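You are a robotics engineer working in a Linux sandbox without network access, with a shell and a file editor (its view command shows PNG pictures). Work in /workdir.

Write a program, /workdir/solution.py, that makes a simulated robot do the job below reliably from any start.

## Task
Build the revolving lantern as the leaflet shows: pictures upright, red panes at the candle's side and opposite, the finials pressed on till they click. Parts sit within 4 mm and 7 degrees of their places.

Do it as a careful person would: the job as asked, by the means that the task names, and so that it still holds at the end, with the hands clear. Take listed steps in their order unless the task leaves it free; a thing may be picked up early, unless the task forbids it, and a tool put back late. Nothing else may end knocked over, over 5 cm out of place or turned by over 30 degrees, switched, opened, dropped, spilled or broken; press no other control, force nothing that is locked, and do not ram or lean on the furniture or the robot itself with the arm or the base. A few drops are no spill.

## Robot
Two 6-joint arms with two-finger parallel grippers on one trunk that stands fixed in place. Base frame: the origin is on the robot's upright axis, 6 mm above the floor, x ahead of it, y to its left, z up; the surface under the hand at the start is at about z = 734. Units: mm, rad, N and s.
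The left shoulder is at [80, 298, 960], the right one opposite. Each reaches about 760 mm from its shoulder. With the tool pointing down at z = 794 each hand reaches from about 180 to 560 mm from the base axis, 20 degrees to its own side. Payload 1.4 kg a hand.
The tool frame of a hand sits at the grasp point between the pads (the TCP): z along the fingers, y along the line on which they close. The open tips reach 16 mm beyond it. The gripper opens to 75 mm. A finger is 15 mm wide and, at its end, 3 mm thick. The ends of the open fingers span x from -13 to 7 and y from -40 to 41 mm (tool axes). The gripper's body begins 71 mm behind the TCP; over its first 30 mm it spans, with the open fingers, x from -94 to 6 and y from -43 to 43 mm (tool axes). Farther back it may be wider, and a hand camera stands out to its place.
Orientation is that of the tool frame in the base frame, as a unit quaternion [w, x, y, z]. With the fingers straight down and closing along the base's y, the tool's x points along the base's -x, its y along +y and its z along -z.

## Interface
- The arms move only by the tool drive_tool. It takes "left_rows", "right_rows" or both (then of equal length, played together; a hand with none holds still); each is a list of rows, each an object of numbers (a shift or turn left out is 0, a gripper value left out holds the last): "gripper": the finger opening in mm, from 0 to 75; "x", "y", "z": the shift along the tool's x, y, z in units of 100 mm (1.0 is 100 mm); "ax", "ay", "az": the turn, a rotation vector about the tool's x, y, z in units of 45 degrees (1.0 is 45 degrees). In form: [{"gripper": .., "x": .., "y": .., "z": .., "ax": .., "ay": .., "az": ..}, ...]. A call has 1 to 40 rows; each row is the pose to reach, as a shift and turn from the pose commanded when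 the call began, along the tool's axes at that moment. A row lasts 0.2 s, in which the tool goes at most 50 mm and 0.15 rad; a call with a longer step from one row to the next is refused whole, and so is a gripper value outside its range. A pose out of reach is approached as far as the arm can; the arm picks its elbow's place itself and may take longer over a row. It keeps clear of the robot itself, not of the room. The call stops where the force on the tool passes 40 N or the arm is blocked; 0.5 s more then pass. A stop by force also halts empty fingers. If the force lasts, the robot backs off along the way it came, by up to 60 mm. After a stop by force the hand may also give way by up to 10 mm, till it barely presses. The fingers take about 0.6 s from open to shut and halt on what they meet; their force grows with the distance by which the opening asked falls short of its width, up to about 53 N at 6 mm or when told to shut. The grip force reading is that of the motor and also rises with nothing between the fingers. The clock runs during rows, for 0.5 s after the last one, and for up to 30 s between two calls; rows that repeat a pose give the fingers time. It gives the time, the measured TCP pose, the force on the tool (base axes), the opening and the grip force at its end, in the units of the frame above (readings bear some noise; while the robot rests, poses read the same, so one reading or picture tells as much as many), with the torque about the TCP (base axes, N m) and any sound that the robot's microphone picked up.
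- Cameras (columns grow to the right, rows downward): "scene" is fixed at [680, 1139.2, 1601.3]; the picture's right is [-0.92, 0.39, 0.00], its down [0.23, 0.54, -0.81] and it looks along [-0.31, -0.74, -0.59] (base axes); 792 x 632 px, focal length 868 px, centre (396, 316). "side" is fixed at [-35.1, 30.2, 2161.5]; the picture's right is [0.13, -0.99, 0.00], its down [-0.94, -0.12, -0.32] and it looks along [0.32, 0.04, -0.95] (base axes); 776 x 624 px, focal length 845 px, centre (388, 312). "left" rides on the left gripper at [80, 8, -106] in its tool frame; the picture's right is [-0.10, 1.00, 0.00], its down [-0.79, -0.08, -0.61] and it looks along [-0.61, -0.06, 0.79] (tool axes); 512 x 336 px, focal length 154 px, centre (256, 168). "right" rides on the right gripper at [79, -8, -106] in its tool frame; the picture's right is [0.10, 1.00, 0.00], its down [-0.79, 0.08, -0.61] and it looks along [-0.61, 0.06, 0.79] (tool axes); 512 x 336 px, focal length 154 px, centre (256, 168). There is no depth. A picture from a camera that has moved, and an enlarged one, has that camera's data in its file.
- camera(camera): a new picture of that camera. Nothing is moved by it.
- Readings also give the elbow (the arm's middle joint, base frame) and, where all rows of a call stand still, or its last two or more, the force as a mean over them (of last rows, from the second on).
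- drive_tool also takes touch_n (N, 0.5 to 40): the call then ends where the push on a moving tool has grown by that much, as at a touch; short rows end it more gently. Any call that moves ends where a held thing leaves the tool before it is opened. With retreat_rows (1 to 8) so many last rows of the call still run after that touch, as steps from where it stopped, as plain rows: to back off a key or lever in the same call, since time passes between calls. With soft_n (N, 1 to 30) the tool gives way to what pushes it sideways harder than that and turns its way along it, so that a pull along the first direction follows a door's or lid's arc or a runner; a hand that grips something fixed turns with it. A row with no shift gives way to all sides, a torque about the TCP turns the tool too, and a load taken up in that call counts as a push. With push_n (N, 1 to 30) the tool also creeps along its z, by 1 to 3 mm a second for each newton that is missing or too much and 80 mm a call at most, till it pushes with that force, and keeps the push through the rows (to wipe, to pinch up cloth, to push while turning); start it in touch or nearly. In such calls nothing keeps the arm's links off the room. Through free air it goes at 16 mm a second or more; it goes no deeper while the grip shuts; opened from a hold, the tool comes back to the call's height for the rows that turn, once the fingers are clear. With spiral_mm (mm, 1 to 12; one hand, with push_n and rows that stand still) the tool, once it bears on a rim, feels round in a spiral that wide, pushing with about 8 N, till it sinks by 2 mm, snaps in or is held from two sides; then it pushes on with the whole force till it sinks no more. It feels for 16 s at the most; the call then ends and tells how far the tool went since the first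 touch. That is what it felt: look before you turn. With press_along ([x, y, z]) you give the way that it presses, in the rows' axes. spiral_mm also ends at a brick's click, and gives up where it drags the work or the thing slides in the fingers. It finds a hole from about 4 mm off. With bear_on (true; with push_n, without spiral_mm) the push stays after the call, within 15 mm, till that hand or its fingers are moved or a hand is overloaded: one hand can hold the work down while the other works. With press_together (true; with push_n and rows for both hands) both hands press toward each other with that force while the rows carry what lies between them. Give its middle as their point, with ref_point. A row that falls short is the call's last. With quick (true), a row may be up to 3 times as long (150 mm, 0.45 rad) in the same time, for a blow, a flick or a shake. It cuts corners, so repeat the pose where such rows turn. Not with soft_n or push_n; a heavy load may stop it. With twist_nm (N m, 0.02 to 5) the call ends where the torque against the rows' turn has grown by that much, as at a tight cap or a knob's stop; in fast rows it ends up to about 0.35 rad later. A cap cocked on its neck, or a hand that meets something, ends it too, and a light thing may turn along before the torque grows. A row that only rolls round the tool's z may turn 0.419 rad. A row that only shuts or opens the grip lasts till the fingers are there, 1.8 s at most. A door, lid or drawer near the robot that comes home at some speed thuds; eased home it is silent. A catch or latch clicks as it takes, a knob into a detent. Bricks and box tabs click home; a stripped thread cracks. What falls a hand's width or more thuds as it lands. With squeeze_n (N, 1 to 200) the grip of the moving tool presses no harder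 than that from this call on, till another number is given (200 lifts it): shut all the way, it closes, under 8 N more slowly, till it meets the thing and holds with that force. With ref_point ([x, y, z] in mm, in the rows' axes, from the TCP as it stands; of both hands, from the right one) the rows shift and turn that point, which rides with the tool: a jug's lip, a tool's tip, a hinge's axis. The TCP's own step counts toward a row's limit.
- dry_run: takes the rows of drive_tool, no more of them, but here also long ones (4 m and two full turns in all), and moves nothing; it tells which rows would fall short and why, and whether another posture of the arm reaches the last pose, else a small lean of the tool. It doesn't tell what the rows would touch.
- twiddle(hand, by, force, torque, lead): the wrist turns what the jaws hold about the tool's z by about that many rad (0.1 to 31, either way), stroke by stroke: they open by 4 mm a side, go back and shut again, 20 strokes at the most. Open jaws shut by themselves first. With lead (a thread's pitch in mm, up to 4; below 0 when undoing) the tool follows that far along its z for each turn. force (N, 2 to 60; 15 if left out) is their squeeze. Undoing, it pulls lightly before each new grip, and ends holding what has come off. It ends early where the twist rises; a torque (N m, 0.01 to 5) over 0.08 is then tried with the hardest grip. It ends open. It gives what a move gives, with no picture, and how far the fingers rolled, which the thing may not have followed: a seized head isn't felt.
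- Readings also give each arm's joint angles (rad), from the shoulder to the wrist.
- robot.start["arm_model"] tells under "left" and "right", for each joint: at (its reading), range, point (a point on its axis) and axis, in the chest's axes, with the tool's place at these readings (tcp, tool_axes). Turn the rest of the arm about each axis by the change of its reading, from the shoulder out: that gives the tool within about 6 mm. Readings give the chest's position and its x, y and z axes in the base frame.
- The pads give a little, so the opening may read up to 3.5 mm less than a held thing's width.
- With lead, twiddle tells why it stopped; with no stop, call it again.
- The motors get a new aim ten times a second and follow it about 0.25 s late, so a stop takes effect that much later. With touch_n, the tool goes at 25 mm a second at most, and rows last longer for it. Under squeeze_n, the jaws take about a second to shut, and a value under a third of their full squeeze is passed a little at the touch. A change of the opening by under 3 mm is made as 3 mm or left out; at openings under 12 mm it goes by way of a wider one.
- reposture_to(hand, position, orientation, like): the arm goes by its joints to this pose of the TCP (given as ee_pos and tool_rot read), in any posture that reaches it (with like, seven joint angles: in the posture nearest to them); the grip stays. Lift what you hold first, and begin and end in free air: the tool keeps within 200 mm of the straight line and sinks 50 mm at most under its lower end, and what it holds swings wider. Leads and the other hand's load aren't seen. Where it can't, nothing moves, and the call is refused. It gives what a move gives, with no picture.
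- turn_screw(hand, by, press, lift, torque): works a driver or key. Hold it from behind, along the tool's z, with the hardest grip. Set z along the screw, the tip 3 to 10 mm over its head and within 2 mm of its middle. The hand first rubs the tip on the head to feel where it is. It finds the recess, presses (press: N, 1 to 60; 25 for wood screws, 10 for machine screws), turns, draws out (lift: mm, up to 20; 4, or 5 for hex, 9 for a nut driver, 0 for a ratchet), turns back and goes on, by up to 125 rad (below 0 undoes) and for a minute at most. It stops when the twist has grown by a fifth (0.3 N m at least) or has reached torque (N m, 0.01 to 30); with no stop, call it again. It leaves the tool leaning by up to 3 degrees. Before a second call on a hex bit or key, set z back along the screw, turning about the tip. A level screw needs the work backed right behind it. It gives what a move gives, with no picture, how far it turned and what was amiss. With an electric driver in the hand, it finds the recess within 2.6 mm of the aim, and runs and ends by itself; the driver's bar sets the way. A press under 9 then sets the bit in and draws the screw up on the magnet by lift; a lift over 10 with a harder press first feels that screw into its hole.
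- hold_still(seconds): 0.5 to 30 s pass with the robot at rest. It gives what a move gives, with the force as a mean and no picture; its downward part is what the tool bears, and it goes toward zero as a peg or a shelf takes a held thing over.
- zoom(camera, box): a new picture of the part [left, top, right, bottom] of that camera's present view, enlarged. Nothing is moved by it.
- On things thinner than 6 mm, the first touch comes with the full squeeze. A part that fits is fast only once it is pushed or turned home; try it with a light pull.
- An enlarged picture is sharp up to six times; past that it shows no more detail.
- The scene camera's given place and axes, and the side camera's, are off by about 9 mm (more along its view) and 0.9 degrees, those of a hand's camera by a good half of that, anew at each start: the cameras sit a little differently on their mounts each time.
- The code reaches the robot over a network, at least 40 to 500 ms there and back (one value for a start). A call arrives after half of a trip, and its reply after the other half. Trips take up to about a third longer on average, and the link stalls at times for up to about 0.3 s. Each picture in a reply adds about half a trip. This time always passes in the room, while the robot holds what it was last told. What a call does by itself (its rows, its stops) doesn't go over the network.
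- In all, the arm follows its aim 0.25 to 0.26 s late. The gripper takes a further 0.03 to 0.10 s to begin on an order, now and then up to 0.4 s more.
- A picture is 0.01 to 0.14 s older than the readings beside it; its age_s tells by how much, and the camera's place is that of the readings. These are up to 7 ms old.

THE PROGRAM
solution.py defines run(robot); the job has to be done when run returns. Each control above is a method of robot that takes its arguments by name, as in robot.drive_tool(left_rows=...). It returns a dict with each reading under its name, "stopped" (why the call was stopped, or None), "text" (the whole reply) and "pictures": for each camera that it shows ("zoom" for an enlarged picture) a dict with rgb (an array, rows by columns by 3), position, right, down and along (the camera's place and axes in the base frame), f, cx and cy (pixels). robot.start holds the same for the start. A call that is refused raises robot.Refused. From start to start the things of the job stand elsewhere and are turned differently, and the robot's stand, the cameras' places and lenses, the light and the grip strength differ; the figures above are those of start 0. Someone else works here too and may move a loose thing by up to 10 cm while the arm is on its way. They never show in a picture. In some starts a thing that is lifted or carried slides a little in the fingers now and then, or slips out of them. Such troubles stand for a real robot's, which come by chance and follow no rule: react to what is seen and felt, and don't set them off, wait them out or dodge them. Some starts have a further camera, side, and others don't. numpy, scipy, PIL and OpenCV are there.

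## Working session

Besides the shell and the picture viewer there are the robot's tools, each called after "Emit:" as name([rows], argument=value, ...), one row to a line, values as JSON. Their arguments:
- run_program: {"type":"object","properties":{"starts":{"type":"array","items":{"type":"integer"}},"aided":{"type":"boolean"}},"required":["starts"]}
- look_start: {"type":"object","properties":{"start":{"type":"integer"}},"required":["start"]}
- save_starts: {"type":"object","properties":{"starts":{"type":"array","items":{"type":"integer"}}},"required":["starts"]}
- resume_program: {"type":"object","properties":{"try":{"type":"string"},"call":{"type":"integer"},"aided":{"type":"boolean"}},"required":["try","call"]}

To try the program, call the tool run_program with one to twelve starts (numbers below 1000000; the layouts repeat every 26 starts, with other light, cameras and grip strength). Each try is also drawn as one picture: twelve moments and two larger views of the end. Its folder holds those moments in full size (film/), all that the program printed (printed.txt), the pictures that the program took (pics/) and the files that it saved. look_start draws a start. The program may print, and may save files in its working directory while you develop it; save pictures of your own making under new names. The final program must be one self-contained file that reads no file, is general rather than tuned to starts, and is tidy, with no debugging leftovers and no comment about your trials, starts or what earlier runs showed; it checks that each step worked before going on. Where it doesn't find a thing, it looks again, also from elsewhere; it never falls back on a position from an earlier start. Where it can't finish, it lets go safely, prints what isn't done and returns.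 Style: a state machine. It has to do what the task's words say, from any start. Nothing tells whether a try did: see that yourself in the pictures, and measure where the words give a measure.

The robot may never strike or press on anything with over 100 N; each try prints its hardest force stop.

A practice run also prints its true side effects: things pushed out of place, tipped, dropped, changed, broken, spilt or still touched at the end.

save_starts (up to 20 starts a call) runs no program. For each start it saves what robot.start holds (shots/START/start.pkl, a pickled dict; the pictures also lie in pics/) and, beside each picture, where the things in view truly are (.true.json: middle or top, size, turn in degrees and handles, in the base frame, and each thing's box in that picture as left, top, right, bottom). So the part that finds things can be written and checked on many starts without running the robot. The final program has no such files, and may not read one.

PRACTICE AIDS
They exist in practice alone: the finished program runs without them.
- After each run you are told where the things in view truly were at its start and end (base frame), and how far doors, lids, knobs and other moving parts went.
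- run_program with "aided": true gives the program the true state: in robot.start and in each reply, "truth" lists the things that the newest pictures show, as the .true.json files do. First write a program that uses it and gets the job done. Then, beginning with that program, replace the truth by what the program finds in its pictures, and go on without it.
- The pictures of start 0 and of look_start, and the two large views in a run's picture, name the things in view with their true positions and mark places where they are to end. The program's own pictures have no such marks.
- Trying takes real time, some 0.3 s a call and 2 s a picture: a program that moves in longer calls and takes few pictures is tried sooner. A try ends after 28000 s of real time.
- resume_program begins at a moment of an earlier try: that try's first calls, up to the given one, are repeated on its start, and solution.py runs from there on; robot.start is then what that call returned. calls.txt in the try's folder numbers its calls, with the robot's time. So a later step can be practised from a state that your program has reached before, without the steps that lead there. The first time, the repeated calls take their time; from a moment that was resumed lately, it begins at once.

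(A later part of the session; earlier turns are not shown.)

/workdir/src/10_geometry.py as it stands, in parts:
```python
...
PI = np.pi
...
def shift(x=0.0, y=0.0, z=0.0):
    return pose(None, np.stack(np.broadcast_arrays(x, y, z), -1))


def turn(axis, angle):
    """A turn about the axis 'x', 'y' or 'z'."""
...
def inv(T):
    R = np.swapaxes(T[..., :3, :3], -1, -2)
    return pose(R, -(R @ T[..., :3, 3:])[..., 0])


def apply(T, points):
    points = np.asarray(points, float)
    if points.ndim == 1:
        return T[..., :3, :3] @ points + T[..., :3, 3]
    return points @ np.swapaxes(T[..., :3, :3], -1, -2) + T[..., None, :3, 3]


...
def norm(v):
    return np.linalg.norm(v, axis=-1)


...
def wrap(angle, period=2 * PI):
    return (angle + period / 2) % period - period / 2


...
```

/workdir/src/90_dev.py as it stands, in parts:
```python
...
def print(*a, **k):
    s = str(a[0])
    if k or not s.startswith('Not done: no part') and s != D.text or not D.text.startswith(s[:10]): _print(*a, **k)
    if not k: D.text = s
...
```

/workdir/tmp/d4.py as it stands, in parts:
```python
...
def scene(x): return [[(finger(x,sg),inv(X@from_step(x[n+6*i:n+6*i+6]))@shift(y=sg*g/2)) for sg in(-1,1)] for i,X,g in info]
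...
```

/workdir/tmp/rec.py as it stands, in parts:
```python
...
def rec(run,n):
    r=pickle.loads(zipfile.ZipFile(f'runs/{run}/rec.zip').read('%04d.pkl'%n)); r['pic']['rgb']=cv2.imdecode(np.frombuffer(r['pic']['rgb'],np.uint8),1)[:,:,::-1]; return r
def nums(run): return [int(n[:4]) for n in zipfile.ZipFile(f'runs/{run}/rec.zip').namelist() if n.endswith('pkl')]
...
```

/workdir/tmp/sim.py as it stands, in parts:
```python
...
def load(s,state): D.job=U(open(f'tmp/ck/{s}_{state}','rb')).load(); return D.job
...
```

```bash
cd /workdir && sed -n 331,560p src/80_job.py; cat src/90_dev.py
```

```text
        return plan

    def draw_nearer(self, thing):
        """Hooks the base or the pane rack and draws it a little toward an arm, or first clears its way."""
        arm, how = self.nearest_arm(thing.middle()), hooking(thing)
        costs = self.planner.grip_costs(arm, thing, how)
        way = 60 * unit((arm.linkage.root - thing.middle()) * [1, 1, 0])
        if not np.isfinite(costs.min()) or self.shifts[thing] > 4:
            raise Trouble(f"the {thing.name} is out of reach")
        if clearing := self.set_aside(moved(shift(*0.7 * way) @ thing.world(), thing.shape.balls), 5):
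            return self.undertake(clearing)
        self.shifts[thing] += 1
        self.scene.check_table()
        self.worker.drag(Transfer(costs.min(), arm, thing, how, how.grips[costs.argmin()]), way)
        return self.progress()

    def choose_site(self):
        """Finds a place for the base that both arms reach, clear of the racks."""
        scene = self.scene
        on_table = [thing for thing in scene.known() if thing.parent is scene.table]
        self.table_top = ConvexHull(np.vstack([thing.corners()[:, :2] for thing in on_table])).equations
        x, y = grid(np.arange(320, 470, 10), np.arange(-60, 120, 10))
        sites = shift(x, y)
        balls = moved(scene.table.world() @ sites, scene.base.shape.balls)
        room = self.planner.gap(balls, [scene.base, *self.loose()])
        costs = ((x - 365) / 60) ** 2 + (y / 70) ** 2 + 12 * ramp(room, 70, 10) ** 2
        costs += 0.5 * sum(thing.gap(balls) < 22 for thing in self.loose())
        best = costs.argmin()
        angle, quarter = grid([0, -0.1, 0.1], SQUARE_WAYS)
        self.site = Seat("the site", scene.table, scene.table.world, sites[best] @ turn("z", angle + quarter), 10 * np.abs(angle))
        scene.outline.parent, scene.outline.value = scene.table, sites[best]
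        return State.CLEAR_SITE

    def clear_site(self):
        """Moves what lies on the site, and finials that the lantern would keep the hands from."""
        scene = self.scene

        def blocked(finial):
            with supposed([scene.outline], there=True), supposed([scene.base, scene.spindle, *scene.posts], there=False):
                return all(self.planner.grip_costs(arm, finial, handling(finial)).min() > EASY - 1 for arm in scene.arms)

        plan = self.set_aside(moved(scene.outline.world(), scene.base.shape.balls), 18) or first(
            self.lay_down(finial, most=EASY - 1) for finial in scene.finials if self.shifts[finial] < 2 and blocked(finial))
        return self.undertake(plan) if plan else State.PLACE_BASE

    def place_base(self):
        plan = self.planner.transfer(self.scene.base, self.site)
        return self.undertake(plan) if plan else self.draw_nearer(self.scene.base)

    # ------------------------------------------------------------ the leaflet's steps

    def unused(self, things):
        return [thing for thing in things if all(seat.part is not thing for seat in self.lantern.seats())]

    def handiest(self, choices):
        """Of (things, seat) pairs, the first easy transfer, or else the cheapest one."""
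        plans = []
        for things, seat in choices:
            plans.append(cheapest(self.planner.transfer(thing, seat) for thing in things))
            if plans[-1] and plans[-1].cost < EASY:
                return plans[-1]
        return cheapest(plans)

    def fit(self, things, *seats):
        """Plans to bring one of the things to one of the seats, or first to a handier place on the table."""
        things = self.unused(things)
        plan = self.handiest((things, seat) for seat in seats)
        loose = [thing for thing in things if thing.parent is not self.scene.post_rack and self.shifts[thing] < 4]
        if plan is None or plan.cost > EASY:
            plan = first(self.lay_down(thing, seat=seats[0], most=EASY - 1) for thing in loose) or plan
        plan = plan or first(self.lay_down(thing, seat=seats[0]) for thing in loose)
        if plan is None:
            for thing in loose:
                thing.lost |= thing.parent is self.scene.table
            raise Trouble(f"no {things[0].name} can be brought to {seats[0].name}")
        return self.undertake(plan)

    def open_seats(self, seats, supply):
        """The seats without a part, those first that are farthest from the arm beside the supply."""
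        root = self.nearest_arm(supply.middle()).linkage.root
        return sorted((seat for seat in seats if not seat.part), key=lambda seat: -norm(seat.where()[:3, 3] - root))

    def fit_candle(self):
        return self.fit([self.scene.candle], self.lantern.candle)

    def fit_spindle(self):
        return self.fit([self.scene.spindle], self.lantern.spindle)

    def fit_wheel(self):
        return self.fit([self.scene.wheel], self.lantern.wheel)

    def fit_post(self):
        return self.fit(self.scene.posts, *self.open_seats(self.lantern.posts, self.scene.post_rack))

    def sort_panes(self):
        """Looks at the panes in their rack till two of them are clearly the red ones."""
        scene, arm = self.scene, self.nearest_arm(self.scene.pane_rack.middle())
        samples = [[0.5] * 3 for _ in scene.panes]
        for _ in range(5):
            spots = np.vstack([apply(pane.world(), PANE_GROUND[::4]) for pane in scene.panes])
            self.worker.travel(arm, self.planner.viewpoint(arm, spots, scene.panes, margin=45), 75)
            if not scene.identify(arm.camera, scene.pane_rack, scene.pane_rack.world() @ shift(y=[0, -12, 12])):
                raise Trouble("the pane rack is not where it was")
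            view = arm.camera.take_of(spots, 40)
            for pane, sample in zip(scene.panes, samples):
                if scene.observe([view], pane):
                    sample += list(scene.redness(view, pane))
            redness = np.array([np.mean(sample) for sample in samples])
            if np.diff(np.sort(redness))[1] > 0.4:
                self.red_panes = [scene.panes[k] for k in np.argsort(redness)[2:]]
                return self.progress()
        raise Trouble("the panes' colours are not clear")

    def panes_for(self, seat):
        red = seat in self.lantern.panes[::2]
        return [pane for pane in self.unused(self.scene.panes) if (pane in self.red_panes) == red]

    def fit_pane(self):
        if self.red_panes is None:
            return State.SORT_PANES
        plan = self.handiest((self.panes_for(seat), seat) for seat in self.open_seats(self.lantern.panes, self.scene.pane_rack))
        if plan and (plan.cost < EASY or self.troubles or self.rack_is_away()):
            return self.undertake(plan)
        return State.PULL_RACK

    def fit_frame(self):
        return self.fit([self.scene.frame], self.lantern.frame)

    def fit_finial(self):
        seats = sorted((seat for seat in self.lantern.finials if not seat.part), key=lambda seat: -seat.where()[0, 3])
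        return self.fit(self.scene.finials, *seats)

    def press_finial(self):
        """A finial that lay on its side needs a new grip to be pressed home."""
        self.worker.press_home(next(seat for seat in self.lantern.finials if seat.part and seat.unsnapped))
        return self.progress()

    # ------------------------------------------------------------ a pane rack that stands too far away

    def rack_is_away(self):
        off = np.zeros(6) if self.rack_home is None else to_step(inv(self.rack_home) @ self.scene.pane_rack.value)
        mm, rad = (42, 0.44) if self.rack_returned else (20, 0.25)
        return norm(off[:2]) > mm or abs(off[5]) > rad

    def plan_slide(self, goals, costs):
        """The best way to slide the pane rack to one of some poses on the table, once loose things are cleared."""
        scene, rack = self.scene, self.scene.pane_rack
        goals, costs = goals[np.argsort(costs)[:160]], np.sort(costs)[:160]
        ways = scene.table.world() @ np.array([between(rack.value, goal, np.linspace(0.2, 1, 7)) for goal in goals])
        zones = moved(ways, RACK_RIM).reshape(len(goals), -1, 4)
        costs += self.planner.crowding(self.planner.gap(zones, scene.family(rack) + self.loose()))
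        costs += 2 * sum(thing.gap(zones) < 8 for thing in self.loose())
        with supposed(self.loose(), there=False):
            return self.planner.transfer(rack, Seat("the rack's place", scene.table, scene.table.world, goals, costs))

    def slide_rack(self, plan, home):
        """Slides the pane rack, or first clears its way."""
        way = between(plan.thing.world(), plan.goal(), np.linspace(0, 1, 12))
        hand = self.planner.all_balls(plan.arm, plan.arm.solve(way @ plan.grip)).reshape(-1, 4)
        hand = hand[hand[:, 2] - hand[:, 3] < self.scene.table_z() + 30]
        if clearing := self.set_aside(np.vstack([moved(way[1:], RACK_RIM).reshape(-1, 4), hand]), 6):
            return self.undertake(clearing)
        self.scene.check_table()
        self.worker.slide(plan, way)
        self.rack_returned = home
        return self.progress()

    def pull_rack(self):
        """Draws the rack nearer, to where the panes that are still in it can be taken."""
        scene, rack = self.scene, self.scene.pane_rack
        if self.rack_home is None:
            self.rack_home = rack.value
        x, y = (self.nearest_arm(rack.middle()).linkage.root - rack.middle())[:2]
        way, far, angle = grid(np.arctan2(y, x) + np.linspace(-1, 1, 7), np.arange(25, 330, 20), np.linspace(-0.5, 0.5, 5))
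        goals = shift(far * np.cos(way), far * np.sin(way)) @ rack.value @ turn("z", angle)
        costs = far / 100 + np.abs(angle) + np.where(self.inside_table(goals[:, :3, 3]) > 50, 0, np.inf)
        for seat in self.open_seats(self.lantern.panes, rack):
            for pane in self.panes_for(seat):
                if pane.parent is rack:
                    costs += np.minimum(self.planner.prospects(pane, scene.table.world() @ goals @ pane.value, seat), 20) / 2
        plan = self.plan_slide(goals, costs)
        return self.slide_rack(plan, home=False) if plan else self.draw_nearer(rack)

    def return_rack(self):
        """Slides the rack back to where it stood, or as near to that as the arm reaches."""
        way, far, angle = grid(ALL_WAYS[::3], [4, 18, 32], [0, -0.17, 0.17, -0.34, 0.34])
        plan = self.plan_slide(self.rack_home @ shift(far * np.cos(way), far * np.sin(way)) @ turn("z", angle),
                               (far / 18) ** 2 + (angle / 0.2) ** 2)
        if plan is None:
            raise Trouble("the pane rack can't be slid back")
        return self.slide_rack(plan, home=True)

    # ------------------------------------------------------------ trouble, and the end

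    def recover(self):
        """Finds out what the hands still hold and lifts them clear."""
        self.inspected = False
        for arm in self.scene.arms:
            self.worker.back_off(arm)
        return State.SEARCH

    def finish(self):
        """Sets down what a hand still holds, takes the hands away and tells what isn't done."""
        for arm in self.scene.arms:
            with contextlib.suppress(Trouble, self.robot.Refused):
                self.worker.back_off(arm)
                if plan := arm.held and first(self.planner.onward(arm, seat) for seat in (self.origin, self.free_spots(arm.held))):
                    self.worker.set_down(plan)
                self.worker.park(arm)
        for seat in self.lantern.seats():
            if not seat.part:
                print(f"Not done: no part sits at {seat.name}.")
            elif seat.unsnapped:
                print(f"Not done: the finial on {seat.name} has not clicked.")
        if self.rack_is_away():
            print("Not done: the pane rack is not back in its place.")
        return State.DONE


def run(robot):
    Job(robot).run()


# ================================================================ DEV ONLY
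import warnings; warnings.filterwarnings('ignore', 'Duplicate')
import io, pickle, time, zipfile, zlib, base64, traceback
np.set_printoptions(linewidth=200, suppress=True, precision=1)
class D: n = 0; t = 0; job = None; robot = None; pic = None; rec = None; text = ''; recs = []; truth = []
def log(*a):
    with open('log.txt', 'a') as f: print(D.n, *a, file=f)
def f6(s): return '[%.1f %.1f %.1f|%.0f %.0f %.0f]' % (*s[:3], *(1000 * np.asarray(s[3:])))
def store(name, data):
    with zipfile.ZipFile('rec.zip', 'a') as z: z.writestr(name, data)
def flush():
    for r in D.recs: store('%04d.pkl' % r['n'], pickle.dumps(r))
    D.recs = []; D.rec = None
class Proxy:
    def __getattr__(self, k):
        v = getattr(D.robot, k)
        if k in ('start', 'Refused'): return v
        def call(**kw):
            if k not in ('zoom', 'camera') or len(D.recs) > 20: flush()
            r = v(**kw); D.n += 1; D.t = r.get('time_s', D.t)
            if 'truth' in r: D.truth = r['truth']
            if k in ('zoom', 'camera'):
                p = dict(r['pictures']['zoom' if k == 'zoom' else kw['camera']])
                p['rgb'] = cv2.imencode('.jpg', p['rgb'][:, :, ::-1], [1, 90, cv2.IMWRITE_JPEG_SAMPLING_FACTOR, cv2.IMWRITE_JPEG_SAMPLING_FACTOR_444])[1].tobytes()
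                D.rec = dict(n=D.n, cam=kw['camera'], pic=p, m=[], truth=r.get('truth')); D.recs.append(D.rec)
            else:
                odd = [l for l in r['text'].split('\n') if not l.startswith(('left_', 'right_', 'time_s', 'chest', 'stopped', 'left joints', 'right joints'))]
                if odd or r['stopped']: log('TEXT', r['stopped'], odd)
            return r
        return call
def snap(S):
    N = S.belief.nodes
    return dict(v=[(n.value, N.index(n.parent) if getattr(n, 'parent', None) is not None else None, getattr(n, 'lost', None)) for n in N],
                a=[(a.q, a.opening, a.calibration.side_of_play) for a in S.arms])
def hook(cls, name):
    def deco(f):
        old = getattr(cls, name)
        def new(self, *a, **k): return f(old, self, *a, **k)
        new.__name__ = name; setattr(cls, name, new)
    return deco
def shapes(S): return {t.name: t.shape for t in S.things}
class P(pickle.Pickler):
    def persistent_id(self, o):
        if isinstance(o, Proxy): return 'P'
        if o is Lantern.on_part: return 'L'
        if isinstance(o, Shape): return 'S' + [k for k, t in ((t.name, t.shape) for t in D.job.scene.things) if t is o][0]
        if isinstance(o, type) and globals().get(o.__name__) is o: return 'G' + o.__name__
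class U(pickle.Unpickler):
    def persistent_load(self, k):
        return Proxy() if k == 'P' else Lantern.on_part if k == 'L' else globals()[k[1:]] if k[0] == 'G' else globals()[{'top frame': 'frame', 'vane wheel': 'wheel'}.get(k[1:], k[1:]).replace(' ', '_') + '_shape']()
@hook(Job, 'step')
def _(old, job):
    D.job = job
    if not OFFLINE and job.state.name in ('DECIDE', 'CARRY', 'INSERT', 'RECOVER'):
        try: b = io.BytesIO(); P(b).dump(job); store('ck%04d' % D.n, zlib.compress(b.getvalue()))
        except Exception as e: log('NOCK', e)
    if job.state.name not in ('DECIDE', 'PICK', 'INSERT', 'LET_GO'): log('== %s t=%.0f cpu=%.0f' % (job.state.name, D.t, time.process_time()))
    if job.state.name == STOP_AT: job.state = State.DONE; return
    old(job)
@hook(Trouble, '__init__')
def _(old, e, *a): log('TROUBLE', *a); old(e, *a)
@hook(Camera, 'take')
def _(old, cam, *a):
    view = old(cam, *a); view.rec = D.rec; return view
@hook(Scene, 'match')
def _(old, S, view, node, group=None, bodies=None):
    m = old(S, view, node, group, bodies); name = getattr(node, 'name', 'fingers'); R = view.rec
    m.e = e = dict(name=name, i=S.belief.nodes.index(node), sup=m.support, sur=m.surprise, count=m.count, exp=m.expected, pose=m.pose, cov=m.cov, ok=False, n=len(m.bodies))
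    if 'snap' not in R: R['snap'] = snap(S); R['white'] = view.camera.white
    if m.count >= 12: R['m'].append(e)
    return m
@hook(Scene, 'accept')
def _(old, S, m, node, *a):
    m.e['ok'] = True; old(S, m, node, *a)
def brief(R=None):
    out = {}; M = (R or D.rec)['m']
    for e in M:
        if e['i'] not in out or (e['ok'], e['sup']) > (out[e['i']]['ok'], out[e['i']]['sup']): out[e['i']] = e
    return ' '.join('%s%s:%.0f/%.0f/%.1f%s' % ('' if e['ok'] else '!', e['name'].split()[-1][:4], e['sup'] * 100, e['sur'], norm(e['pose'][:3, 3] - e['exp'][:3, 3]), '*' * (sum(x['i'] == e['i'] for x in M) > 1)) for e in out.values() if e['count'] >= 20)
@hook(Scene, 'look')
def _(old, S, cams, *a, **k):
    r = old(S, cams, *a, **k)
    for R in D.recs[-len(cams):]: log('  look', R['n'], R['cam'][0], brief(R))
    return r
@hook(Scene, 'seek')
def _(old, S, views, t, *a):
    r = old(S, views, t, *a); log('  SEEK', r, [brief(v.rec) for v in views], t.middle()); return r
@hook(Scene, 'identify')
def _(old, S, cam, t, *a, **k):
    r = old(S, cam, t, *a, **k); log('  identify', cam.name, brief(), t.middle()); return r
@hook(Scene, 'look_at_fingers')
def _(old, S, arm):
    old(S, arm); log('  fingers', arm.side, brief(), f6(to_step(inv(arm.told_mount) @ arm.camera.value)))
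def lean(T): return 'lean %.0f' % np.degrees(np.arccos(min(1, -T[2, 2])) * -np.sign(T[2, 0]))
@hook(Worker, 'approach')
def _(old, W, plan, *a):
    log('GRASP', plan.thing.name if plan.how.width else 'HOOK', plan.arm.side, plan.thing.middle(), lean(plan.thing.world() @ plan.grip), 'cost %.1f' % plan.cost)
    D.ref = lambda: (plan.thing.world() @ plan.grip, plan.arm.tool(), plan.arm)
    try: return old(W, plan, *a)
    finally: D.ref = None
@hook(Worker, 'insert')
def _(old, W, plan):
    arm, seat, spin = plan.arm, plan.seat, plan.turn
    part = arm.held; log('INSERT', part.name, seat.name, (seat.where() @ spin)[:3, 3], lean(arm.tool()), 'q', np.array2string(arm.q, precision=2))
    D.ref = lambda: (seat.where() @ spin @ shift(z=seat.tip), part.world() @ shift(z=seat.tip), arm)
    return old(W, plan)
def err():
    if not getattr(D, 'ref', None): return ''
    G, T, arm = D.ref(); R = turn('z', -arm.q[0])[:3, :3]
    return f6(np.r_[R @ (T[:3, 3] - G[:3, 3]), R @ to_step(T @ inv(G))[3:]])
@hook(Worker, 'watch')
def _(old, W, *a, **k):
    r = old(W, *a, **k); log('  seen', err()); return r
for _name in 'stroke', 'line', 'press', 'grip', 'rub':
    if hasattr(Arm, _name):
        @hook(Arm, _name)
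        def _(old, arm, *a, _name=_name, **k):
            r = old(arm, *a, **k); log(' ', _name, '%.0f' % a[0] if _name in ('press', 'grip') else '', err(), 'F', arm.force, 'open %.1f' % arm.opening); return r
@hook(Arm, 'glide')
def _(old, arm, corners, *a):
    old(arm, corners, *a); log('  glide', arm.side[0], len(corners), arm.tool()[:3, 3].round(), 'off %.0f' % (1000 * np.abs(arm.q - corners[-1]).max()), 'open %.1f' % arm.opening)
_print = print
def print(*a, **k):
    s = str(a[0])
    if k or not s.startswith('Not done: no part') and s != D.text or not D.text.startswith(s[:10]): _print(*a, **k)
    if not k: D.text = s
def run(robot):
    D.robot = robot
    if CHECKPOINT:
        job = U(io.BytesIO(zlib.decompress(base64.b64decode(CHECKPOINT[1])))).load(); D.n = CHECKPOINT[0]
    else:
        job = Job(Proxy())
        for c in [*job.scene.fixed, *[a.camera for a in job.scene.arms]]: c.whole.rgb = c.whole.light = None
    try:
        exec(PATCH, globals(), dict(job=job)); job.run()
    except Exception: print(traceback.format_exc()[-200:]); log(traceback.format_exc())
    flush(); print('calls', D.n, 't', D.t)
```

```bash
cd /workdir && cat tmp/rec.py tmp/moved.py tmp/show.py; cat tmp/tr.sh; for s in 3 7 9 13 20; do echo "--- $s"; grep -n TROUBLE runs/018_start$s/log.txt | cut -d: -f2- | cut -c1-110 | head -24; done
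```

```text
import zipfile,pickle,sys
sys.path+=['tmp']
from lib import *
def rec(run,n):
    r=pickle.loads(zipfile.ZipFile(f'runs/{run}/rec.zip').read('%04d.pkl'%n)); r['pic']['rgb']=cv2.imdecode(np.frombuffer(r['pic']['rgb'],np.uint8),1)[:,:,::-1]; return r
def nums(run): return [int(n[:4]) for n in zipfile.ZipFile(f'runs/{run}/rec.zip').namelist() if n.endswith('pkl')]
def scene_at(run,n,S=None):
    s=int(run.split('start')[1]); r=rec(run,n); st=pickle.load(open(f'shots/{s if s<40 else 0}/start.pkl','rb'))
    S=S or Scene(Fake(st))
    if len(S.belief.nodes)!=len(r['snap']['v']): st['pictures'].pop('side'); S=Scene(Fake(st))
    N=S.belief.nodes
    for node,(v,p,l) in zip(N,r['snap']['v']):
        node.value=v
        if p is not None: node.parent=N[p]
        if l is not None: node.lost=l
    for a,(q,o,pl) in zip(S.arms,r['snap']['a']):
        a.calibration.q,a.opening,a.calibration.side_of_play=q,o,pl; a.held=next((t for t in S.known() if t.parent is a.hand),None)
    return S
"""moved.py run [name]: changes of true positions between pictures"""
import sys; sys.path+=['tmp']
from rec import *
run=sys.argv[1]; seen=[]; z=zipfile.ZipFile(f'runs/{run}/rec.zip')
for n in nums(run):
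    r=pickle.loads(z.read('%04d.pkl'%n))
    for t in r['truth'] or []:
        if sys.argv[2] in t['name'] and not any(norm(np.subtract(t['centre'],c))<2.5 for c in seen):
            seen.append(t['centre']); print(n,[int(x) for x in t['centre']],t['yaw'],t['tilt'],end=' | ')
"""show.py run cols n n n : overlay of recorded matches (blue expected, green found; red = rejected)"""
import sys; sys.path+=['tmp']
from rec import *
import warnings; warnings.filterwarnings('ignore')
S=Scene(Fake(pickle.load(open('shots/0/start.pkl','rb')))); SH={t.name:t.shape for t in S.things}
def draw(r,plain=False):
    v=View(r['pic'],None); im=np.ascontiguousarray((255*(v.rgb[:,:,::-1]/255)**.7).astype(np.uint8))
    best={}
    for e in r['m']:
        if e['i'] not in best or e['ok'] or not best[e['i']]['ok'] and e['sup']>best[e['i']]['sup']: best[e['i']]=e
    for e in [] if plain else best.values():
        if e['name'] not in SH: continue
        m=Match.__new__(Match); m.view=v; m.bodies=[(SH[e['name']],pose())]; m.screen=lambda p:np.zeros(len(p),bool)
        for T,c in ((e['exp'],(255,80,0)),(e['pose'],(0,255,0) if e['ok'] else (0,0,255))):
            for p in v.pixels(apply(T,m.outline(T)[0]))[::2]: cv2.circle(im,tuple(np.round(p*16).astype(int).tolist()),10,c,-1,cv2.LINE_AA,4)
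    im=cv2.resize(im,(round(im.shape[1]*336/im.shape[0]),336),interpolation=cv2.INTER_AREA)
    cv2.putText(im,'%d %s'%(r['n'],r['cam']),(3,14),0,.5,(0,255,255)); return im
if __name__=='__main__':
    a=sys.argv[1:]; mont([draw(rec(a[0],abs(int(n))),n[0]=='-') for n in a[2:]],int(a[1]),'tmp/a.png')
#!/bin/bash
# tr.sh run pattern before after [nth]
f=runs/$1/log.txt; n=$(grep -n "$2" $f | sed -n "${5:-1}p" | cut -d: -f1); sed -n "$((n>$3?n-$3:1)),$((n+$4))p" $f | sed 's/ \+/ /g; s/ open .*//; s/look [0-9]* //' | cut -c1-170
--- 3
35 TROUBLE no longer in its place: finial
343 TROUBLE the post sticks in socket 1
371 TROUBLE the post sticks in socket 1
403 TROUBLE the post sticks in socket 1
431 TROUBLE the post sticks in the place it came from
483 TROUBLE the post does not go into the place it came from
536 TROUBLE the post does not go into the place it came from
566 TROUBLE the post sticks in the place it came from
620 TROUBLE the post does not go into the place it came from
674 TROUBLE the post does not go into the place it came from
--- 7
150 TROUBLE stopped in row 5 (left hand): the held thing left the tool; the commanded pose is now the measured
165 TROUBLE no longer in its place: finial
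185 TROUBLE stopped in row 7 (right hand): the held thing left the tool; the commanded pose is now the measure
418 TROUBLE no longer in its place: finial
572 TROUBLE no longer in its place: finial
641 TROUBLE the right arm has no free way
742 TROUBLE the finial lies otherwise than planned for
747 TROUBLE no longer in its place: finial
766 TROUBLE the pane is not where it was
781 TROUBLE the pane is not where it was
796 TROUBLE the pane is not where it was
811 TROUBLE the pane is not where it was
824 TROUBLE the pane is not where it was
832 TROUBLE no post can be brought to socket 4
838 TROUBLE no post can be brought to socket 4
--- 9
170 TROUBLE no longer in its place: finial
196 TROUBLE no vane wheel can be brought to the spindle
203 TROUBLE no vane wheel can be brought to the spindle
208 TROUBLE no vane wheel can be brought to the spindle
315 TROUBLE no longer in its place: finial
428 TROUBLE no longer in its place: finial
621 TROUBLE the finial does not sit right at peg 2
627 TROUBLE no post can be brought to socket 2
644 TROUBLE the finial on peg 2 does not click
661 TROUBLE the finial on peg 2 does not click
678 TROUBLE the finial on peg 2 does not click
695 TROUBLE the finial on peg 2 does not click
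714 TROUBLE the finial on peg 2 does not click
731 TROUBLE the finial on peg 2 does not click
752 TROUBLE the finial on peg 2 does not click
--- 13
408 TROUBLE no longer in its place: finial
602 TROUBLE peg 2 has shifted
629 TROUBLE no post can be brought to socket 2
639 TROUBLE no post can be brought to socket 2
657 TROUBLE no post can be brought to socket 2
674 TROUBLE no post can be brought to socket 2
686 TROUBLE no post can be brought to socket 2
700 TROUBLE no post can be brought to socket 2
715 TROUBLE no post can be brought to socket 2
729 TROUBLE no post can be brought to socket 2
743 TROUBLE no post can be brought to socket 2
--- 20
82 TROUBLE no longer in its place: finial
412 TROUBLE the pane rack is not where it was drawn to
422 TROUBLE a pose is out of the left arm's reach
436 TROUBLE the pane rack is not where it was drawn to
446 TROUBLE a pose is out of the left arm's reach
487 TROUBLE the pane sticks in side 4
518 TROUBLE no candle can be brought to the candle's well
520 TROUBLE no candle can be brought to the candle's well
522 TROUBLE no candle can be brought to the candle's well
524 TROUBLE no candle can be brought to the candle's well
526 TROUBLE no candle can be brought to the candle's well
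528 TROUBLE no candle can be brought to the candle's well
530 TROUBLE no candle can be brought to the candle's well
532 TROUBLE no candle can be brought to the candle's well
534 TROUBLE no candle can be brought to the candle's well
```

```bash
cd /workdir && export OMP_NUM_THREADS=1; for s in 7 9 13; do echo "--- $s"; python3 tmp/moved.py 018_start$s finial; echo; grep -n -A6 "no longer in its place" runs/018_start$s/log.txt | grep -E "TROUBLE|identify" | cut -c1-120 ; done
```

```text
--- 7
5 [344, 33, 753] -47.0 88 | 5 [454, -95, 753] -127.0 88 | 5 [514, -203, 753] 119.0 88 | 54 [345, 33, 797] -50.0 88 | 58 [510, 31, 775] 117.0 91 | 64 [510, 26, 753] -139.0 86 | 75 [453, -95, 796] -112.0 88 | 79 [510, -90, 775] -81.0 88 | 85 [516, -94, 753] -9.0 88 | 153 [534, -72, 753] 154.0 88 | 153 [527, -97, 753] -12.0 88 | 637 [511, -203, 794] 81.0 88 | 645 [296, 56, 941] 163.0 2 | 648 [294, 56, 930] 163.0 2 | 651 [296, 54, 918] 163.0 1 | 657 [296, 55, 913] 163.0 0 | 683 [526, -98, 796] -14.0 88 | 688 [330, 157, 774] -60.0 91 | 694 [330, 160, 753] -60.0 88 | 705 [328, 158, 795] -61.0 89 | 710 [409, -55, 949] 170.0 2 | 713 [406, -58, 931] 170.0 1 | 716 [408, -56, 920] 170.0 0 | 722 [408, -56, 913] 170.0 0 | 
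169:165 TROUBLE no longer in its place: finial
173-168   identify side !fini:95/27/32.5* [532. -66. 753.]
174-169   identify side !fini:97/10/17.6* [529.2 -80.5 753. ]
175-170   identify side !fini:37/21/29.7* [ 344.  -356.   753.1]
438:418 TROUBLE no longer in its place: finial
443-422   identify side fini:92/0/0.6* [ 507.6 -202.3  755.2]
606:572 TROUBLE no longer in its place: finial
611-576   identify side fini:98/1/2.9* [521.9 -97.  754.9]
797:747 TROUBLE no longer in its place: finial
--- 9
5 [336, -17, 752] -102.0 0 | 5 [374, -2, 748] -98.0 88 | 5 [383, -107, 748] -14.0 88 | 75 [374, -2, 793] -77.0 88 | 79 [474, 325, 770] 14.0 85 | 85 [477, 328, 748] 79.0 86 | 95 [336, -16, 797] -102.0 0 | 99 [475, -153, 774] -132.0 0 | 105 [477, -155, 752] -132.0 0 | 322 [298, 179, 748] -11.0 86 | 598 [477, -154, 797] -132.0 0 | 603 [406, 61, 941] -73.0 1 | 606 [398, 65, 929] -73.0 5 | 609 [399, 66, 922] -73.0 5 | 612 [399, 64, 920] -73.0 6 | 620 [398, 65, 907] -73.0 0 | 
175:170 TROUBLE no longer in its place: finial
180-174   identify side fini:93/2/2.3* [ 378.6 -105.6  750.9]
347:315 TROUBLE no longer in its place: finial
352-319   identify side !fini:43/1/3.8* [ 383.1 -111.1  751. ]
353-320   identify side !fini:25/2/2.3* [ 722.5 -482.4  750.6]
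469:428 TROUBLE no longer in its place: finial
474-432   identify side fini:96/2/2.6* [ 379. -106.  751.]
--- 13
5 [366, -115, 753] 37.0 88 | 5 [305, -115, 753] -144.0 88 | 5 [376, -162, 753] -164.0 88 | 57 [366, -113, 797] -19.0 88 | 61 [472, 135, 774] -149.0 91 | 67 [472, 133, 753] -109.0 86 | 77 [305, -114, 796] -137.0 88 | 82 [351, 255, 776] -1.0 89 | 88 [351, 259, 753] 79.0 86 | 548 [473, 133, 799] -111.0 86 | 553 [386, -59, 945] 39.0 4 | 556 [381, -60, 929] 38.0 2 | 559 [386, -59, 921] 38.0 1 | 565 [386, -59, 914] 37.0 0 | 590 [352, 258, 798] 81.0 86 | 595 [382, 59, 944] 95.0 1 | 598 [380, 50, 930] 96.0 2 | 601 [379, 50, 924] 97.0 4 | 606 [379, 50, 943] 97.0 4 | 613 [349, 257, 771] 85.0 88 | 650 [301, -188, 753] -43.0 88 | 
442:408 TROUBLE no longer in its place: finial
447-412   identify side fini:91/0/0.4* [349.6 259.2 755. ]
```

```bash
cd /workdir && export OMP_NUM_THREADS=1; sed -n 340,362p runs/018_start9/log.txt | cut -c1-150; sed -n 165,215p runs/018_start9/log.txt | cut -c1-150; python3 tmp/show.py 018_start9 3 169 170 314 315 427 428
```

```text
307   stroke  [-0.5 -0.3 2.8|-1 -1 3] F [ 0.1 -0.9  0.8] open 44.1
308   stroke  [0.4 -0.1 1.0|2 4 -1] F [-0.6  1.4  1.4] open 44.1
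309   grip 0  F [-0.3 -0.2  0.5] open 17.4
310   line   F [-2.6 -0.4 -1.9] open 17.4
311   look 311 r post:94/0/2.0
311 == CARRY t=567 cpu=89
312   glide l 1 [264. 195. 879.] off 5 open 75.0
315 TROUBLE no longer in its place: finial
315 == RECOVER t=570 cpu=90
316   grip 0  F [-0.2 -0.3 -1. ] open 17.1
316 == SEARCH t=572 cpu=90
317   glide l 1 [ 134.  571. 1058.] off 3 open 75.0
319   identify side !fini:43/1/3.8* [ 383.1 -111.1  751. ]
320   identify side !fini:25/2/2.3* [ 722.5 -482.4  750.6]
321   identify side !fini:41/8/16.9* [ 540.7 -508.3  750.8]
323   identify scene !fini:56/6/28.9* [ 594.2 -225.5  750.8]
324   identify scene fini:86/11/17.2* [ 504.1 -152.4  750.7]
324 == INSPECT t=576 cpu=97
325   glide l 1 [229.   5. 973.] off 5 open 75.0
326   look 326 l base:87/2/0.7 cand:91/0/0.2 whee:75/1/3.1* post:74/0/0.2
326 == CARRY t=592 cpu=98
327   glide l 1 [249. 180. 856.] off 5 open 75.0
330   glide r 3 [283.  65. 894.] off 10 open 17.1
159   glide l 2 [530.  21. 909.] off 4 open 32.4
160   look 160 l rack:94/2/1.4 spin:88/0/0.2
161   stroke  [-1.1 3.1 26.4|4 8 9] F [ 0.2 -0.4  1.7] open 32.4
162   stroke  [-0.8 -1.9 2.0|-3 0 -4] F [-0.2 -0.1  0.3] open 32.4
163   stroke  [-0.2 -0.9 -0.3|1 -2 -1] F [ 0.2 -0.5  0.6] open 32.4
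164   grip 0  F [-1.7  1.3  0.3] open 5.1
165   line   F [ 0.5  0.4 -1.2] open 5.1
166   look 166 l spin:88/0/0.5
166 == CARRY t=301 cpu=51
167   glide r 1 [ 276. -124.  886.] off 5 open 75.0
170 TROUBLE no longer in its place: finial
170 == RECOVER t=305 cpu=52
171   grip 0  F [ 0.4 -0.1 -1.2] open 5.1
171 == SEARCH t=307 cpu=52
172   glide r 1 [ 113. -590. 1069.] off 6 open 75.0
174   identify side fini:93/2/2.3* [ 378.6 -105.6  750.9]
174 == INSPECT t=312 cpu=55
175   glide r 1 [281. -93. 833.] off 6 open 75.0
176   look 176 r base:96/1/0.8 cand:90/0/0.2
176 == CARRY t=321 cpu=56
177   glide r 1 [ 280. -108.  837.] off 6 open 75.0
180   glide l 1 [338.  15. 897.] off 5 open 5.1
180 INSERT spindle the centre hole [338.2  11.5 747.3] lean 40 q [-0.85  0.11  1.91  0.36 -0.06 -0.02]
182   look 181 r base:100/1/0.5 cand:96/0/0.1 spin:85/0/0.3
182   look 182 l base:91/0/0.5 cand:93/0/0.1 spin:77/0/0.2
182   seen [-2.4 2.1 35.1|3 2 6]
183   stroke  [-2.6 1.3 18.2|3 8 7] F [-0.4  0.1 -0.3] open 5.1
185   look 184 r base:99/0/0.0 cand:91/0/0.1 spin:82/0/0.1
185   look 185 l base:90/10/1.1 cand:88/3/0.3 spin:75/0/0.0
185   seen [-2.7 0.2 17.9|3 7 6]
186   stroke  [0.5 -2.2 8.1|-4 -1 -6] F [0.7 0.3 0.5] open 5.1
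188   look 187 r base:98/0/0.1 cand:93/0/0.1 spin:88/0/0.4
188   look 188 l base:80/15/1.4 cand:95/4/0.4 spin:81/0/0.0
188   seen [-0.4 -0.5 7.8|-2 3 -5]
189   line  [1.2 -0.0 0.8|-2 -1 -3] F [-1.3  1.2  6.5] open 5.1
191   look 190 r base:98/0/0.1 cand:97/0/0.0 spin:86/0/0.2
191   look 191 l base:87/0/0.1 cand:92/0/0.1 spin:81/0/0.0
191   seen [0.7 -0.0 0.3|-2 2 -2]
193   grip 20 [1.2 -0.5 0.9|-3 0 -3] F [0.  0.2 0.5] open 20.1
194   line  [0.0 0.0 0.0|-0 0 0] F [ 1.3  0.6 -1. ] open 20.1
196   look 195 r base:98/0/0.1 cand:92/0/0.0 spin:88/1/0.8
196   look 196 l base:83/1/0.6 cand:94/0/0.1 spin:81/0/0.2
196   seen [0.7 0.1 0.3|-1 2 -0]
196 == FIT_WHEEL t=341 cpu=58
196 TROUBLE no vane wheel can be brought to the spindle
196 == RECOVER t=341 cpu=62
197 == SEARCH t=346 cpu=62
198   glide l 1 [ 136.  569. 1059.] off 9 open 20.1
199   glide r 1 [ 111. -588. 1071.] off 6 open 75.0
201   identify side whee:84/1/6.6 [657.8 -98.5 773.9]
201 == INSPECT t=356 cpu=62
```

View /workdir/tmp/a.png

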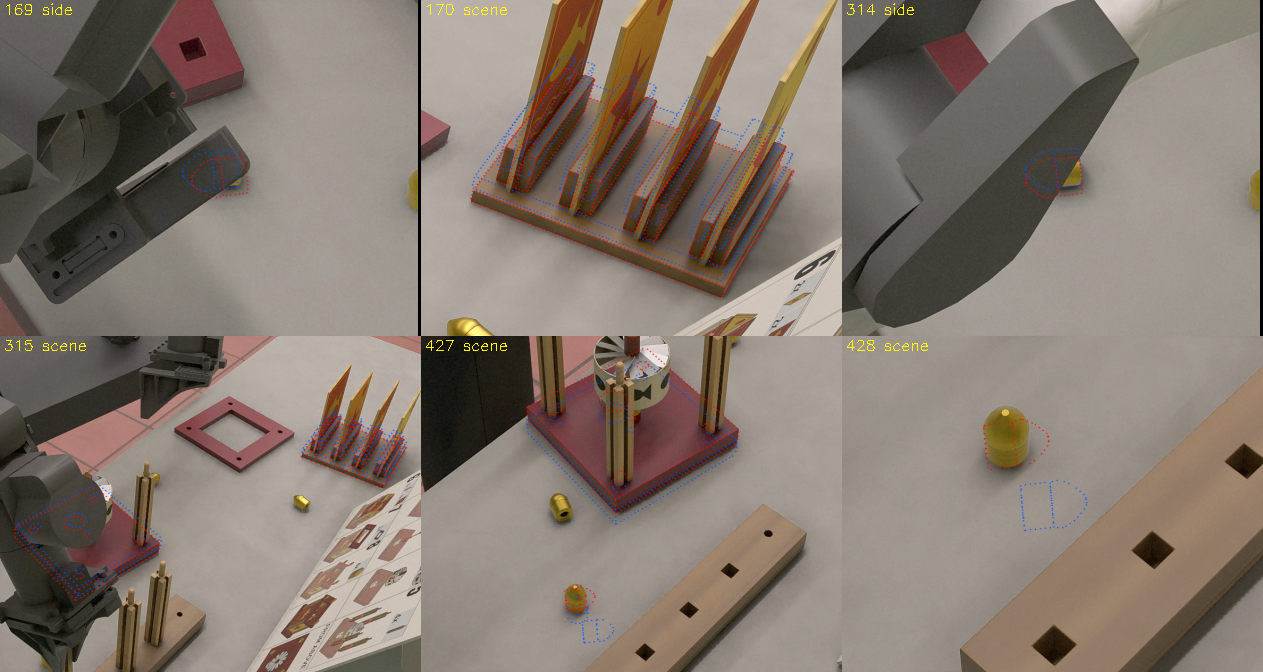

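```bash
cd /workdir && export OMP_NUM_THREADS=1
grep -c "HOOK" tmp/sim*.txt | tr '\n' ' '; echo; grep -c "GRASP pane rack" tmp/sim*.txt | tr '\n' ' '; echo
cat > tmp/l1.py <<'E'
import json,glob
for s in range(26):
    f=sorted(glob.glob(f'shots/{s}/pics/*scene.true.json'))[0]; T=json.load(open(f))
    T=T if isinstance(T,list) else T.get('things',T)
    o={}
    for t in T:
        if any(k in t['name'] for k in('rack','base','wheel','frame')): o[t['name']]=([round(x) for x in t['centre'][:2]],t.get('yaw'))
    print(s,' '.join('%s%s%s'%(k.split()[0][:5],v[0],v[1] and round(v[1])) for k,v in sorted(o.items())))
E
python3 tmp/l1.py
```

```text
tmp/sim0.txt:0 tmp/sim1.txt:0 tmp/sim10.txt:0 tmp/sim11.txt:0 tmp/sim12.txt:0 tmp/sim13.txt:0 tmp/sim14.txt:0 tmp/sim15.txt:0 tmp/sim16.txt:0 tmp/sim17.txt:5 tmp/sim18.txt:0 tmp/sim19.txt:0 tmp/sim2.txt:0 tmp/sim20.txt:1 tmp/sim21.txt:0 tmp/sim22.txt:0 tmp/sim23.txt:0 tmp/sim24.txt:1 tmp/sim25.txt:4 tmp/sim3.txt:0 tmp/sim4.txt:0 tmp/sim5.txt:2 tmp/sim6.txt:2 tmp/sim7.txt:0 tmp/sim8.txt:0 tmp/sim9.txt:0 tmp/simall.txt:0 
tmp/sim0.txt:0 tmp/sim1.txt:2 tmp/sim10.txt:2 tmp/sim11.txt:2 tmp/sim12.txt:0 tmp/sim13.txt:2 tmp/sim14.txt:2 tmp/sim15.txt:2 tmp/sim16.txt:0 tmp/sim17.txt:2 tmp/sim18.txt:0 tmp/sim19.txt:2 tmp/sim2.txt:2 tmp/sim20.txt:2 tmp/sim21.txt:2 tmp/sim22.txt:2 tmp/sim23.txt:2 tmp/sim24.txt:2 tmp/sim25.txt:2 tmp/sim3.txt:2 tmp/sim4.txt:2 tmp/sim5.txt:2 tmp/sim6.txt:2 tmp/sim7.txt:2 tmp/sim8.txt:2 tmp/sim9.txt:2 tmp/simall.txt:0 
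0 lante[494, 278]75 top[312, 474]-5 vane[336, 159]-112
1 lante[332, 230]-74 top[295, 412]22 vane[494, 21]73
2 lante[358, 146]-75 top[326, 338]-177 vane[461, -226]-83
3 lante[462, 169]-80 top[424, 422]-30 vane[430, 1]-157
4 lante[458, -2]-71 top[370, 256]-113 vane[416, -197]-117
5 lante[386, 50]154 top[444, 344]141 vane[246, -318]171
6 lante[502, 23]-178 top[453, 287]-41 vane[424, -167]-12
7 lante[539, 237]38 top[330, 296]-166 vane[341, 137]124
8 lante[313, 327]100 top[231, 511]-66 vane[482, 288]132
9 lante[443, 178]-96 top[286, 378]94 vane[662, -99]159
10 lante[364, 130]177 top[385, 347]-81 vane[355, -125]-99
11 lante[490, 78]-92 top[382, 338]-65 vane[406, -70]-177
12 lante[454, 57]-56 top[388, 324]6 vane[290, -383]172
13 lante[319, 102]-87 top[384, 427]93 vane[703, -218]-75
14 lante[457, 95]-91 top[332, 291]-90 vane[340, -57]37
15 lante[473, 100]-167 top[309, 311]171 vane[476, -141]47
16 lante[364, 109]172 top[294, 369]9 vane[544, 69]-9
17 lante[488, 76]-34 top[513, 337]14 vane[430, -122]53
18 lante[352, 212]104 top[541, 247]-146 vane[386, 22]126
19 lante[501, 114]-24 top[461, 386]119 vane[334, 81]-101
20 lante[421, 71]85 top[399, 338]-10 vane[283, 173]114
21 lante[464, 26]7 top[322, 224]4 vane[400, -399]126
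22 lante[444, 162]100 top[299, 474]-83 vane[446, -132]-147
23 lante[426, 145]-124 top[355, 350]-179 vane[440, -323]-4
24 lante[510, -48]-108 top[411, 228]175 vane[599, -392]30
25 lante[540, 88]101 top[444, 360]162 vane[375, 126]43
```

```bash
cd /workdir && export OMP_NUM_THREADS=1; cat > tmp/l2.py <<'E'
import sys; sys.path+=['tmp']
from rec import *
np.set_printoptions(precision=1,suppress=True)
for run,n in (('018_start13',560),('018_start9',600),('018_start7',650),('018_start2',400),('018_start1',500)):
    N=[k for k in nums(run) if k<=n]; best=None
    for k in N[-25:]:
        t=rec(run,k)['truth'] or []
        if best is None or len(t)>=len(best): best=t
    b=[t for t in best if 'base' in t['name']][0]; B=shift(*b['centre'])@turn('z',np.radians(b['yaw']))
    print(run,b['centre'])
    print('  ',' | '.join('%s %s y%.0f t%s'%(t['name'].split()[-1][:4],apply(inv(B),t['centre']),np.degrees(wrap(np.radians(t['yaw']-b['yaw']),PI/2)),t['tilt']) for t in best if norm(apply(inv(B),t['centre'])[:2])<90 and t is not b))
E
python3 tmp/l2.py
```

```text
018_start13 [331.0, -1.0, 754.0]
   post [56. 56. 76.] y2 t0 | post [ 56. -56.  76.] y0 t0 | post [-56.  56.  76.] y-1 t0 | post [-56. -56.  76.] y-1 t0 | pane [-1. 55. 71.] y0 t0 | pane [57. -0. 71.] y0 t0 | pane [ -0. -56.  71.] y0 t0 | pane [-56.   0.  71.] y1 t0 | cand [ -0.5 -29.   18. ] y0 t0 | spin [ 1.  0. 64.] y0 t0 | whee [ 1.  0. 91.] y8 t0 | fram [  1.   0. 140.] y1 t0 | fini [ 57.  56. 167.] y39 t1
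018_start9 [342.0, 9.0, 749.0]
   post [ 55. -57.  76.] y0 t0 | post [56. 55. 76.] y0 t0 | post [-56.  56.  76.] y-1 t0 | post [-57. -56.  76.] y-1 t0 | pane [ 0. 55. 71.] y-1 t0 | pane [56. -2. 71.] y-1 t0 | pane [ -1. -56.  71.] y-1 t0 | pane [-57.   0.  71.] y-1 t0 | cand [ -0. -30.  18.] y41 t0 | spin [ 0.  0. 64.] y0 t0 | whee [ 0.  0. 91.] y1 t0 | fram [ -1.  -1. 140.] y0 t0
018_start7 [352.0, 0.0, 753.0]
   post [ 57. -56.  77.] y0 t0 | post [56. 56. 77.] y0 t0 | post [-56. -57.  77.] y-1 t0 | post [-56.  55.  77.] y1 t0 | pane [ 1. 56. 71.] y0 t0 | pane [57.  0. 71.] y1 t0 | pane [  1. -56.  71.] y1 t0 | pane [-55.  -1.  71.] y0 t0 | cand [  1. -31.  18.] y-31 t0 | spin [-0. -1. 65.] y15 t0 | whee [-0. -1. 91.] y5 t0 | fram [  0.   0. 140.] y0 t0 | fini [-56. -58. 177.] y-17 t2
018_start2 [359.0, 21.0, 758.0]
   post [-56. -56.  76.] y0 t0 | post [-56.  56.  76.] y0 t0 | cand [  1. -31.  18.] y-13 t0 | spin [ 0.  0. 64.] y-17 t0 | whee [ 0.  0. 91.] y-7 t0
018_start1 [350.0, -3.0, 755.0]
   post [56. 55. 77.] y-1 t0 | post [ 55. -57.  77.] y0 t0 | post [-57. -56.  77.] y1 t0 | post [-57.  56.  77.] y0 t0 | pane [-1. 56. 71.] y0 t0 | pane [56.  0. 71.] y0 t0 | pane [ -1. -56.  71.] y-1 t0 | pane [-55.  -2. 225.] y0 t0 | cand [ -1. -30.  18.] y-35 t0 | spin [ 0.  0. 65.] y-30 t0 | whee [ 0.  1. 91.] y-11 t0
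```

```bash
cd /workdir && export OMP_NUM_THREADS=1; for s in 5 6 17 20 24 25; do echo "-- $s"; grep -E "HOOK|GRASP pane rack|identify.*rack" tmp/sim$s.txt | cut -c1-110; done; ls shots/{5,6,17,20,24,25}/pics | tr '\n' ' ' | cut -c1-600; bash tmp/tr.sh 018_start20 "HOOK" 2 22
```

```text
-- 5
GRASP HOOK left [658.5 365.5 747.6] lean 60 cost 3.0
GRASP HOOK left [622.7 361.6 747.6] lean 60 cost 2.6
GRASP pane rack left [586.9 357.7 747.6] lean 25 cost 2.7
GRASP pane rack left [528.2 329.8 747.6] lean 40 cost 2.0
-- 6
GRASP HOOK left [662.  259.5 749.6] lean 60 cost 2.9
GRASP HOOK left [626.1 261.9 749.6] lean 60 cost 2.6
GRASP pane rack left [590.2 264.3 749.6] lean 25 cost 3.2
GRASP pane rack left [578.1 286.2 749.6] lean 40 cost 2.0
-- 17
GRASP HOOK left [737.  235.  753.6] lean 60 cost 7.2
GRASP HOOK left [701.2 238.4 753.6] lean 60 cost 4.9
GRASP HOOK left [665.3 241.9 753.6] lean 60 cost 3.9
GRASP HOOK left [629.5 245.3 753.6] lean 60 cost 3.1
GRASP HOOK left [593.7 248.8 753.6] lean 60 cost 2.8
GRASP pane rack left [557.8 252.2 753.6] lean 25 cost 2.3
GRASP pane rack left [514.1 241.6 753.6] lean 54 cost 11.4
-- 20
GRASP HOOK left [639.8 408.2 757.6] lean 60 cost 2.5
GRASP pane rack left [604.4 401.6 757.6] lean 25 cost 3.2
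GRASP pane rack left [582.2 413.2 757.6] lean 25 cost 1.1
-- 24
GRASP HOOK left [583.8 176.  747.6] lean 60 cost 2.9
GRASP pane rack left [548.7 184.3 747.6] lean 10 cost 3.5
GRASP pane rack left [485.5 199.3 747.6] lean 10 cost 0.9
-- 25
GRASP HOOK left [540.  88. 757.] lean 25 cost 0.1
GRASP HOOK left [676.  363.5 762.6] lean 60 cost 4.3
GRASP HOOK left [640.2 359.8 762.6] lean 60 cost 4.3
GRASP HOOK left [604.4 356.2 762.6] lean 60 cost 2.7
GRASP pane rack left [568.6 352.5 762.6] lean 25 cost 3.2
GRASP pane rack left [524.8 362.8 762.6] lean 40 cost 4.6
shots/17/pics: 000_left.json 000_left.png 000_left.true.json 000_right.json 000_right.png 000_right.true.json 000_scene.json 000_scene.png 000_scene.true.json 000_side.json 000_side.png 000_side.true.json  shots/20/pics: 000_left.json 000_left.png 000_left.true.json 000_right.json 000_right.png 000_right.true.json 000_scene.json 000_scene.png 000_scene.true.json 000_side.json 000_side.png 000_side.true.json  shots/24/pics: 000_left.json 000_left.png 000_left.true.json 000_right.json 000_right.png 000_right.true.json 000_scene.json 000_scene.png 000_scene.true.json 000_side.json 000_side.png 00
401 == FIT_PANE t=704 cpu=101
401 == PULL_RACK t=704 cpu=101
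403 GRASP HOOK left [639.9 404.5 759. ] lean 60 cost 2.5
404 glide l 3 [577. 371. 818.] off 6
405 l rack:83/1/1.2
406 stroke [-2.4 0.5 4.2|1 9 4] F [-2. 0.1 1.7]
407 stroke [-0.0 0.4 3.1|2 -2 -1] F [ 0.5 -0.4 0.5]
408 stroke [0.3 0.3 0.7|1 -0 1] F [-0.1 0.4 1.5]
409 line F [ 1.8 -0.8 -1.3]
411 line F [ 2.6 -0.7 -1.8]
412 identify left !rack:59/24/29.0* [603.5 398.6 759. ]
412 TROUBLE the pane rack is not where it was drawn to
412 == RECOVER t=732 cpu=105
412 == SEARCH t=732 cpu=105
413 glide l 1 [ 133. 563. 1059.] off 10
414 glide r 1 [ 124. -571. 1056.] off 7
416 identify side rack:96/7/2.5* [638.3 404.5 759. ]
416 == INSPECT t=742 cpu=108
417 glide l 1 [359. 27. 992.] off 5
418 l base:90/0/0.4 whee:71/0/0.1 post:87/1/0.2 post:63/1/0.8* post:74/0/0.1 post:93/0/0.0 pane:93/1/0.3
418 == FIT_PANE t=752 cpu=109
420 GRASP pane left [618.7 408.2 812.3] lean 50 cost 5.8
421 glide l 1 [619. 407. 913.] off 16
422 l rack:57/3/10.8* pane:96/2/1.1
422 TROUBLE a pose is out of the left arm's reach
```

```bash
cd /workdir && export OMP_NUM_THREADS=1; python3 - <<'E'
import cv2,numpy as np,json
ims=[]
for s in (5,6,17,20,24,25):
    im=cv2.imread(f'shots/{s}/pics/000_scene.png'); c=json.load(open(f'shots/{s}/pics/000_scene.json'))
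    R=np.array([c['right'],c['down'],c['along']]); p=R@(np.array([600,300,790])-c['position']); u,v=p[:2]/p[2]*c['f']+[c['cx'],c['cy']]
    u=int(np.clip(u,160,im.shape[1]-160));v=int(np.clip(v,120,im.shape[0]-120))
    ims.append(cv2.resize(im[v-120:v+120,u-160:u+160],None,fx=1.3,fy=1.3,interpolation=cv2.INTER_CUBIC))
cv2.imwrite('tmp/a.png',np.vstack([np.hstack(ims[:3]),np.hstack(ims[3:])]))
E
ls runs/018_start20 runs/018_start20/film; grep -n "" runs/018_start20/calls.txt | sed -n 404,413p | cut -c1-150
```

```text
runs/018_start20:
calls.txt
film
film.png
log.txt
pics
printed.txt
rec.zip
solution.py

runs/018_start20/film:
00_0s.png
01_39s.png
02_70s.png
03_109s.png
04_164s.png
05_228s.png
06_366s.png
07_502s.png
08_654s.png
09_767s.png
10_900s.png
11_1009s.png
404:404 716.0 s drive_tool
405:405 716.3 s zoom
406:406 719.4 s drive_tool
407:407 722.6 s drive_tool
408:408 725.6 s drive_tool
409:409 728.5 s drive_tool
410:410 729.5 s drive_tool
411:411 731.7 s drive_tool
412:412 732.0 s zoom
413:413 737.1 s drive_tool
```

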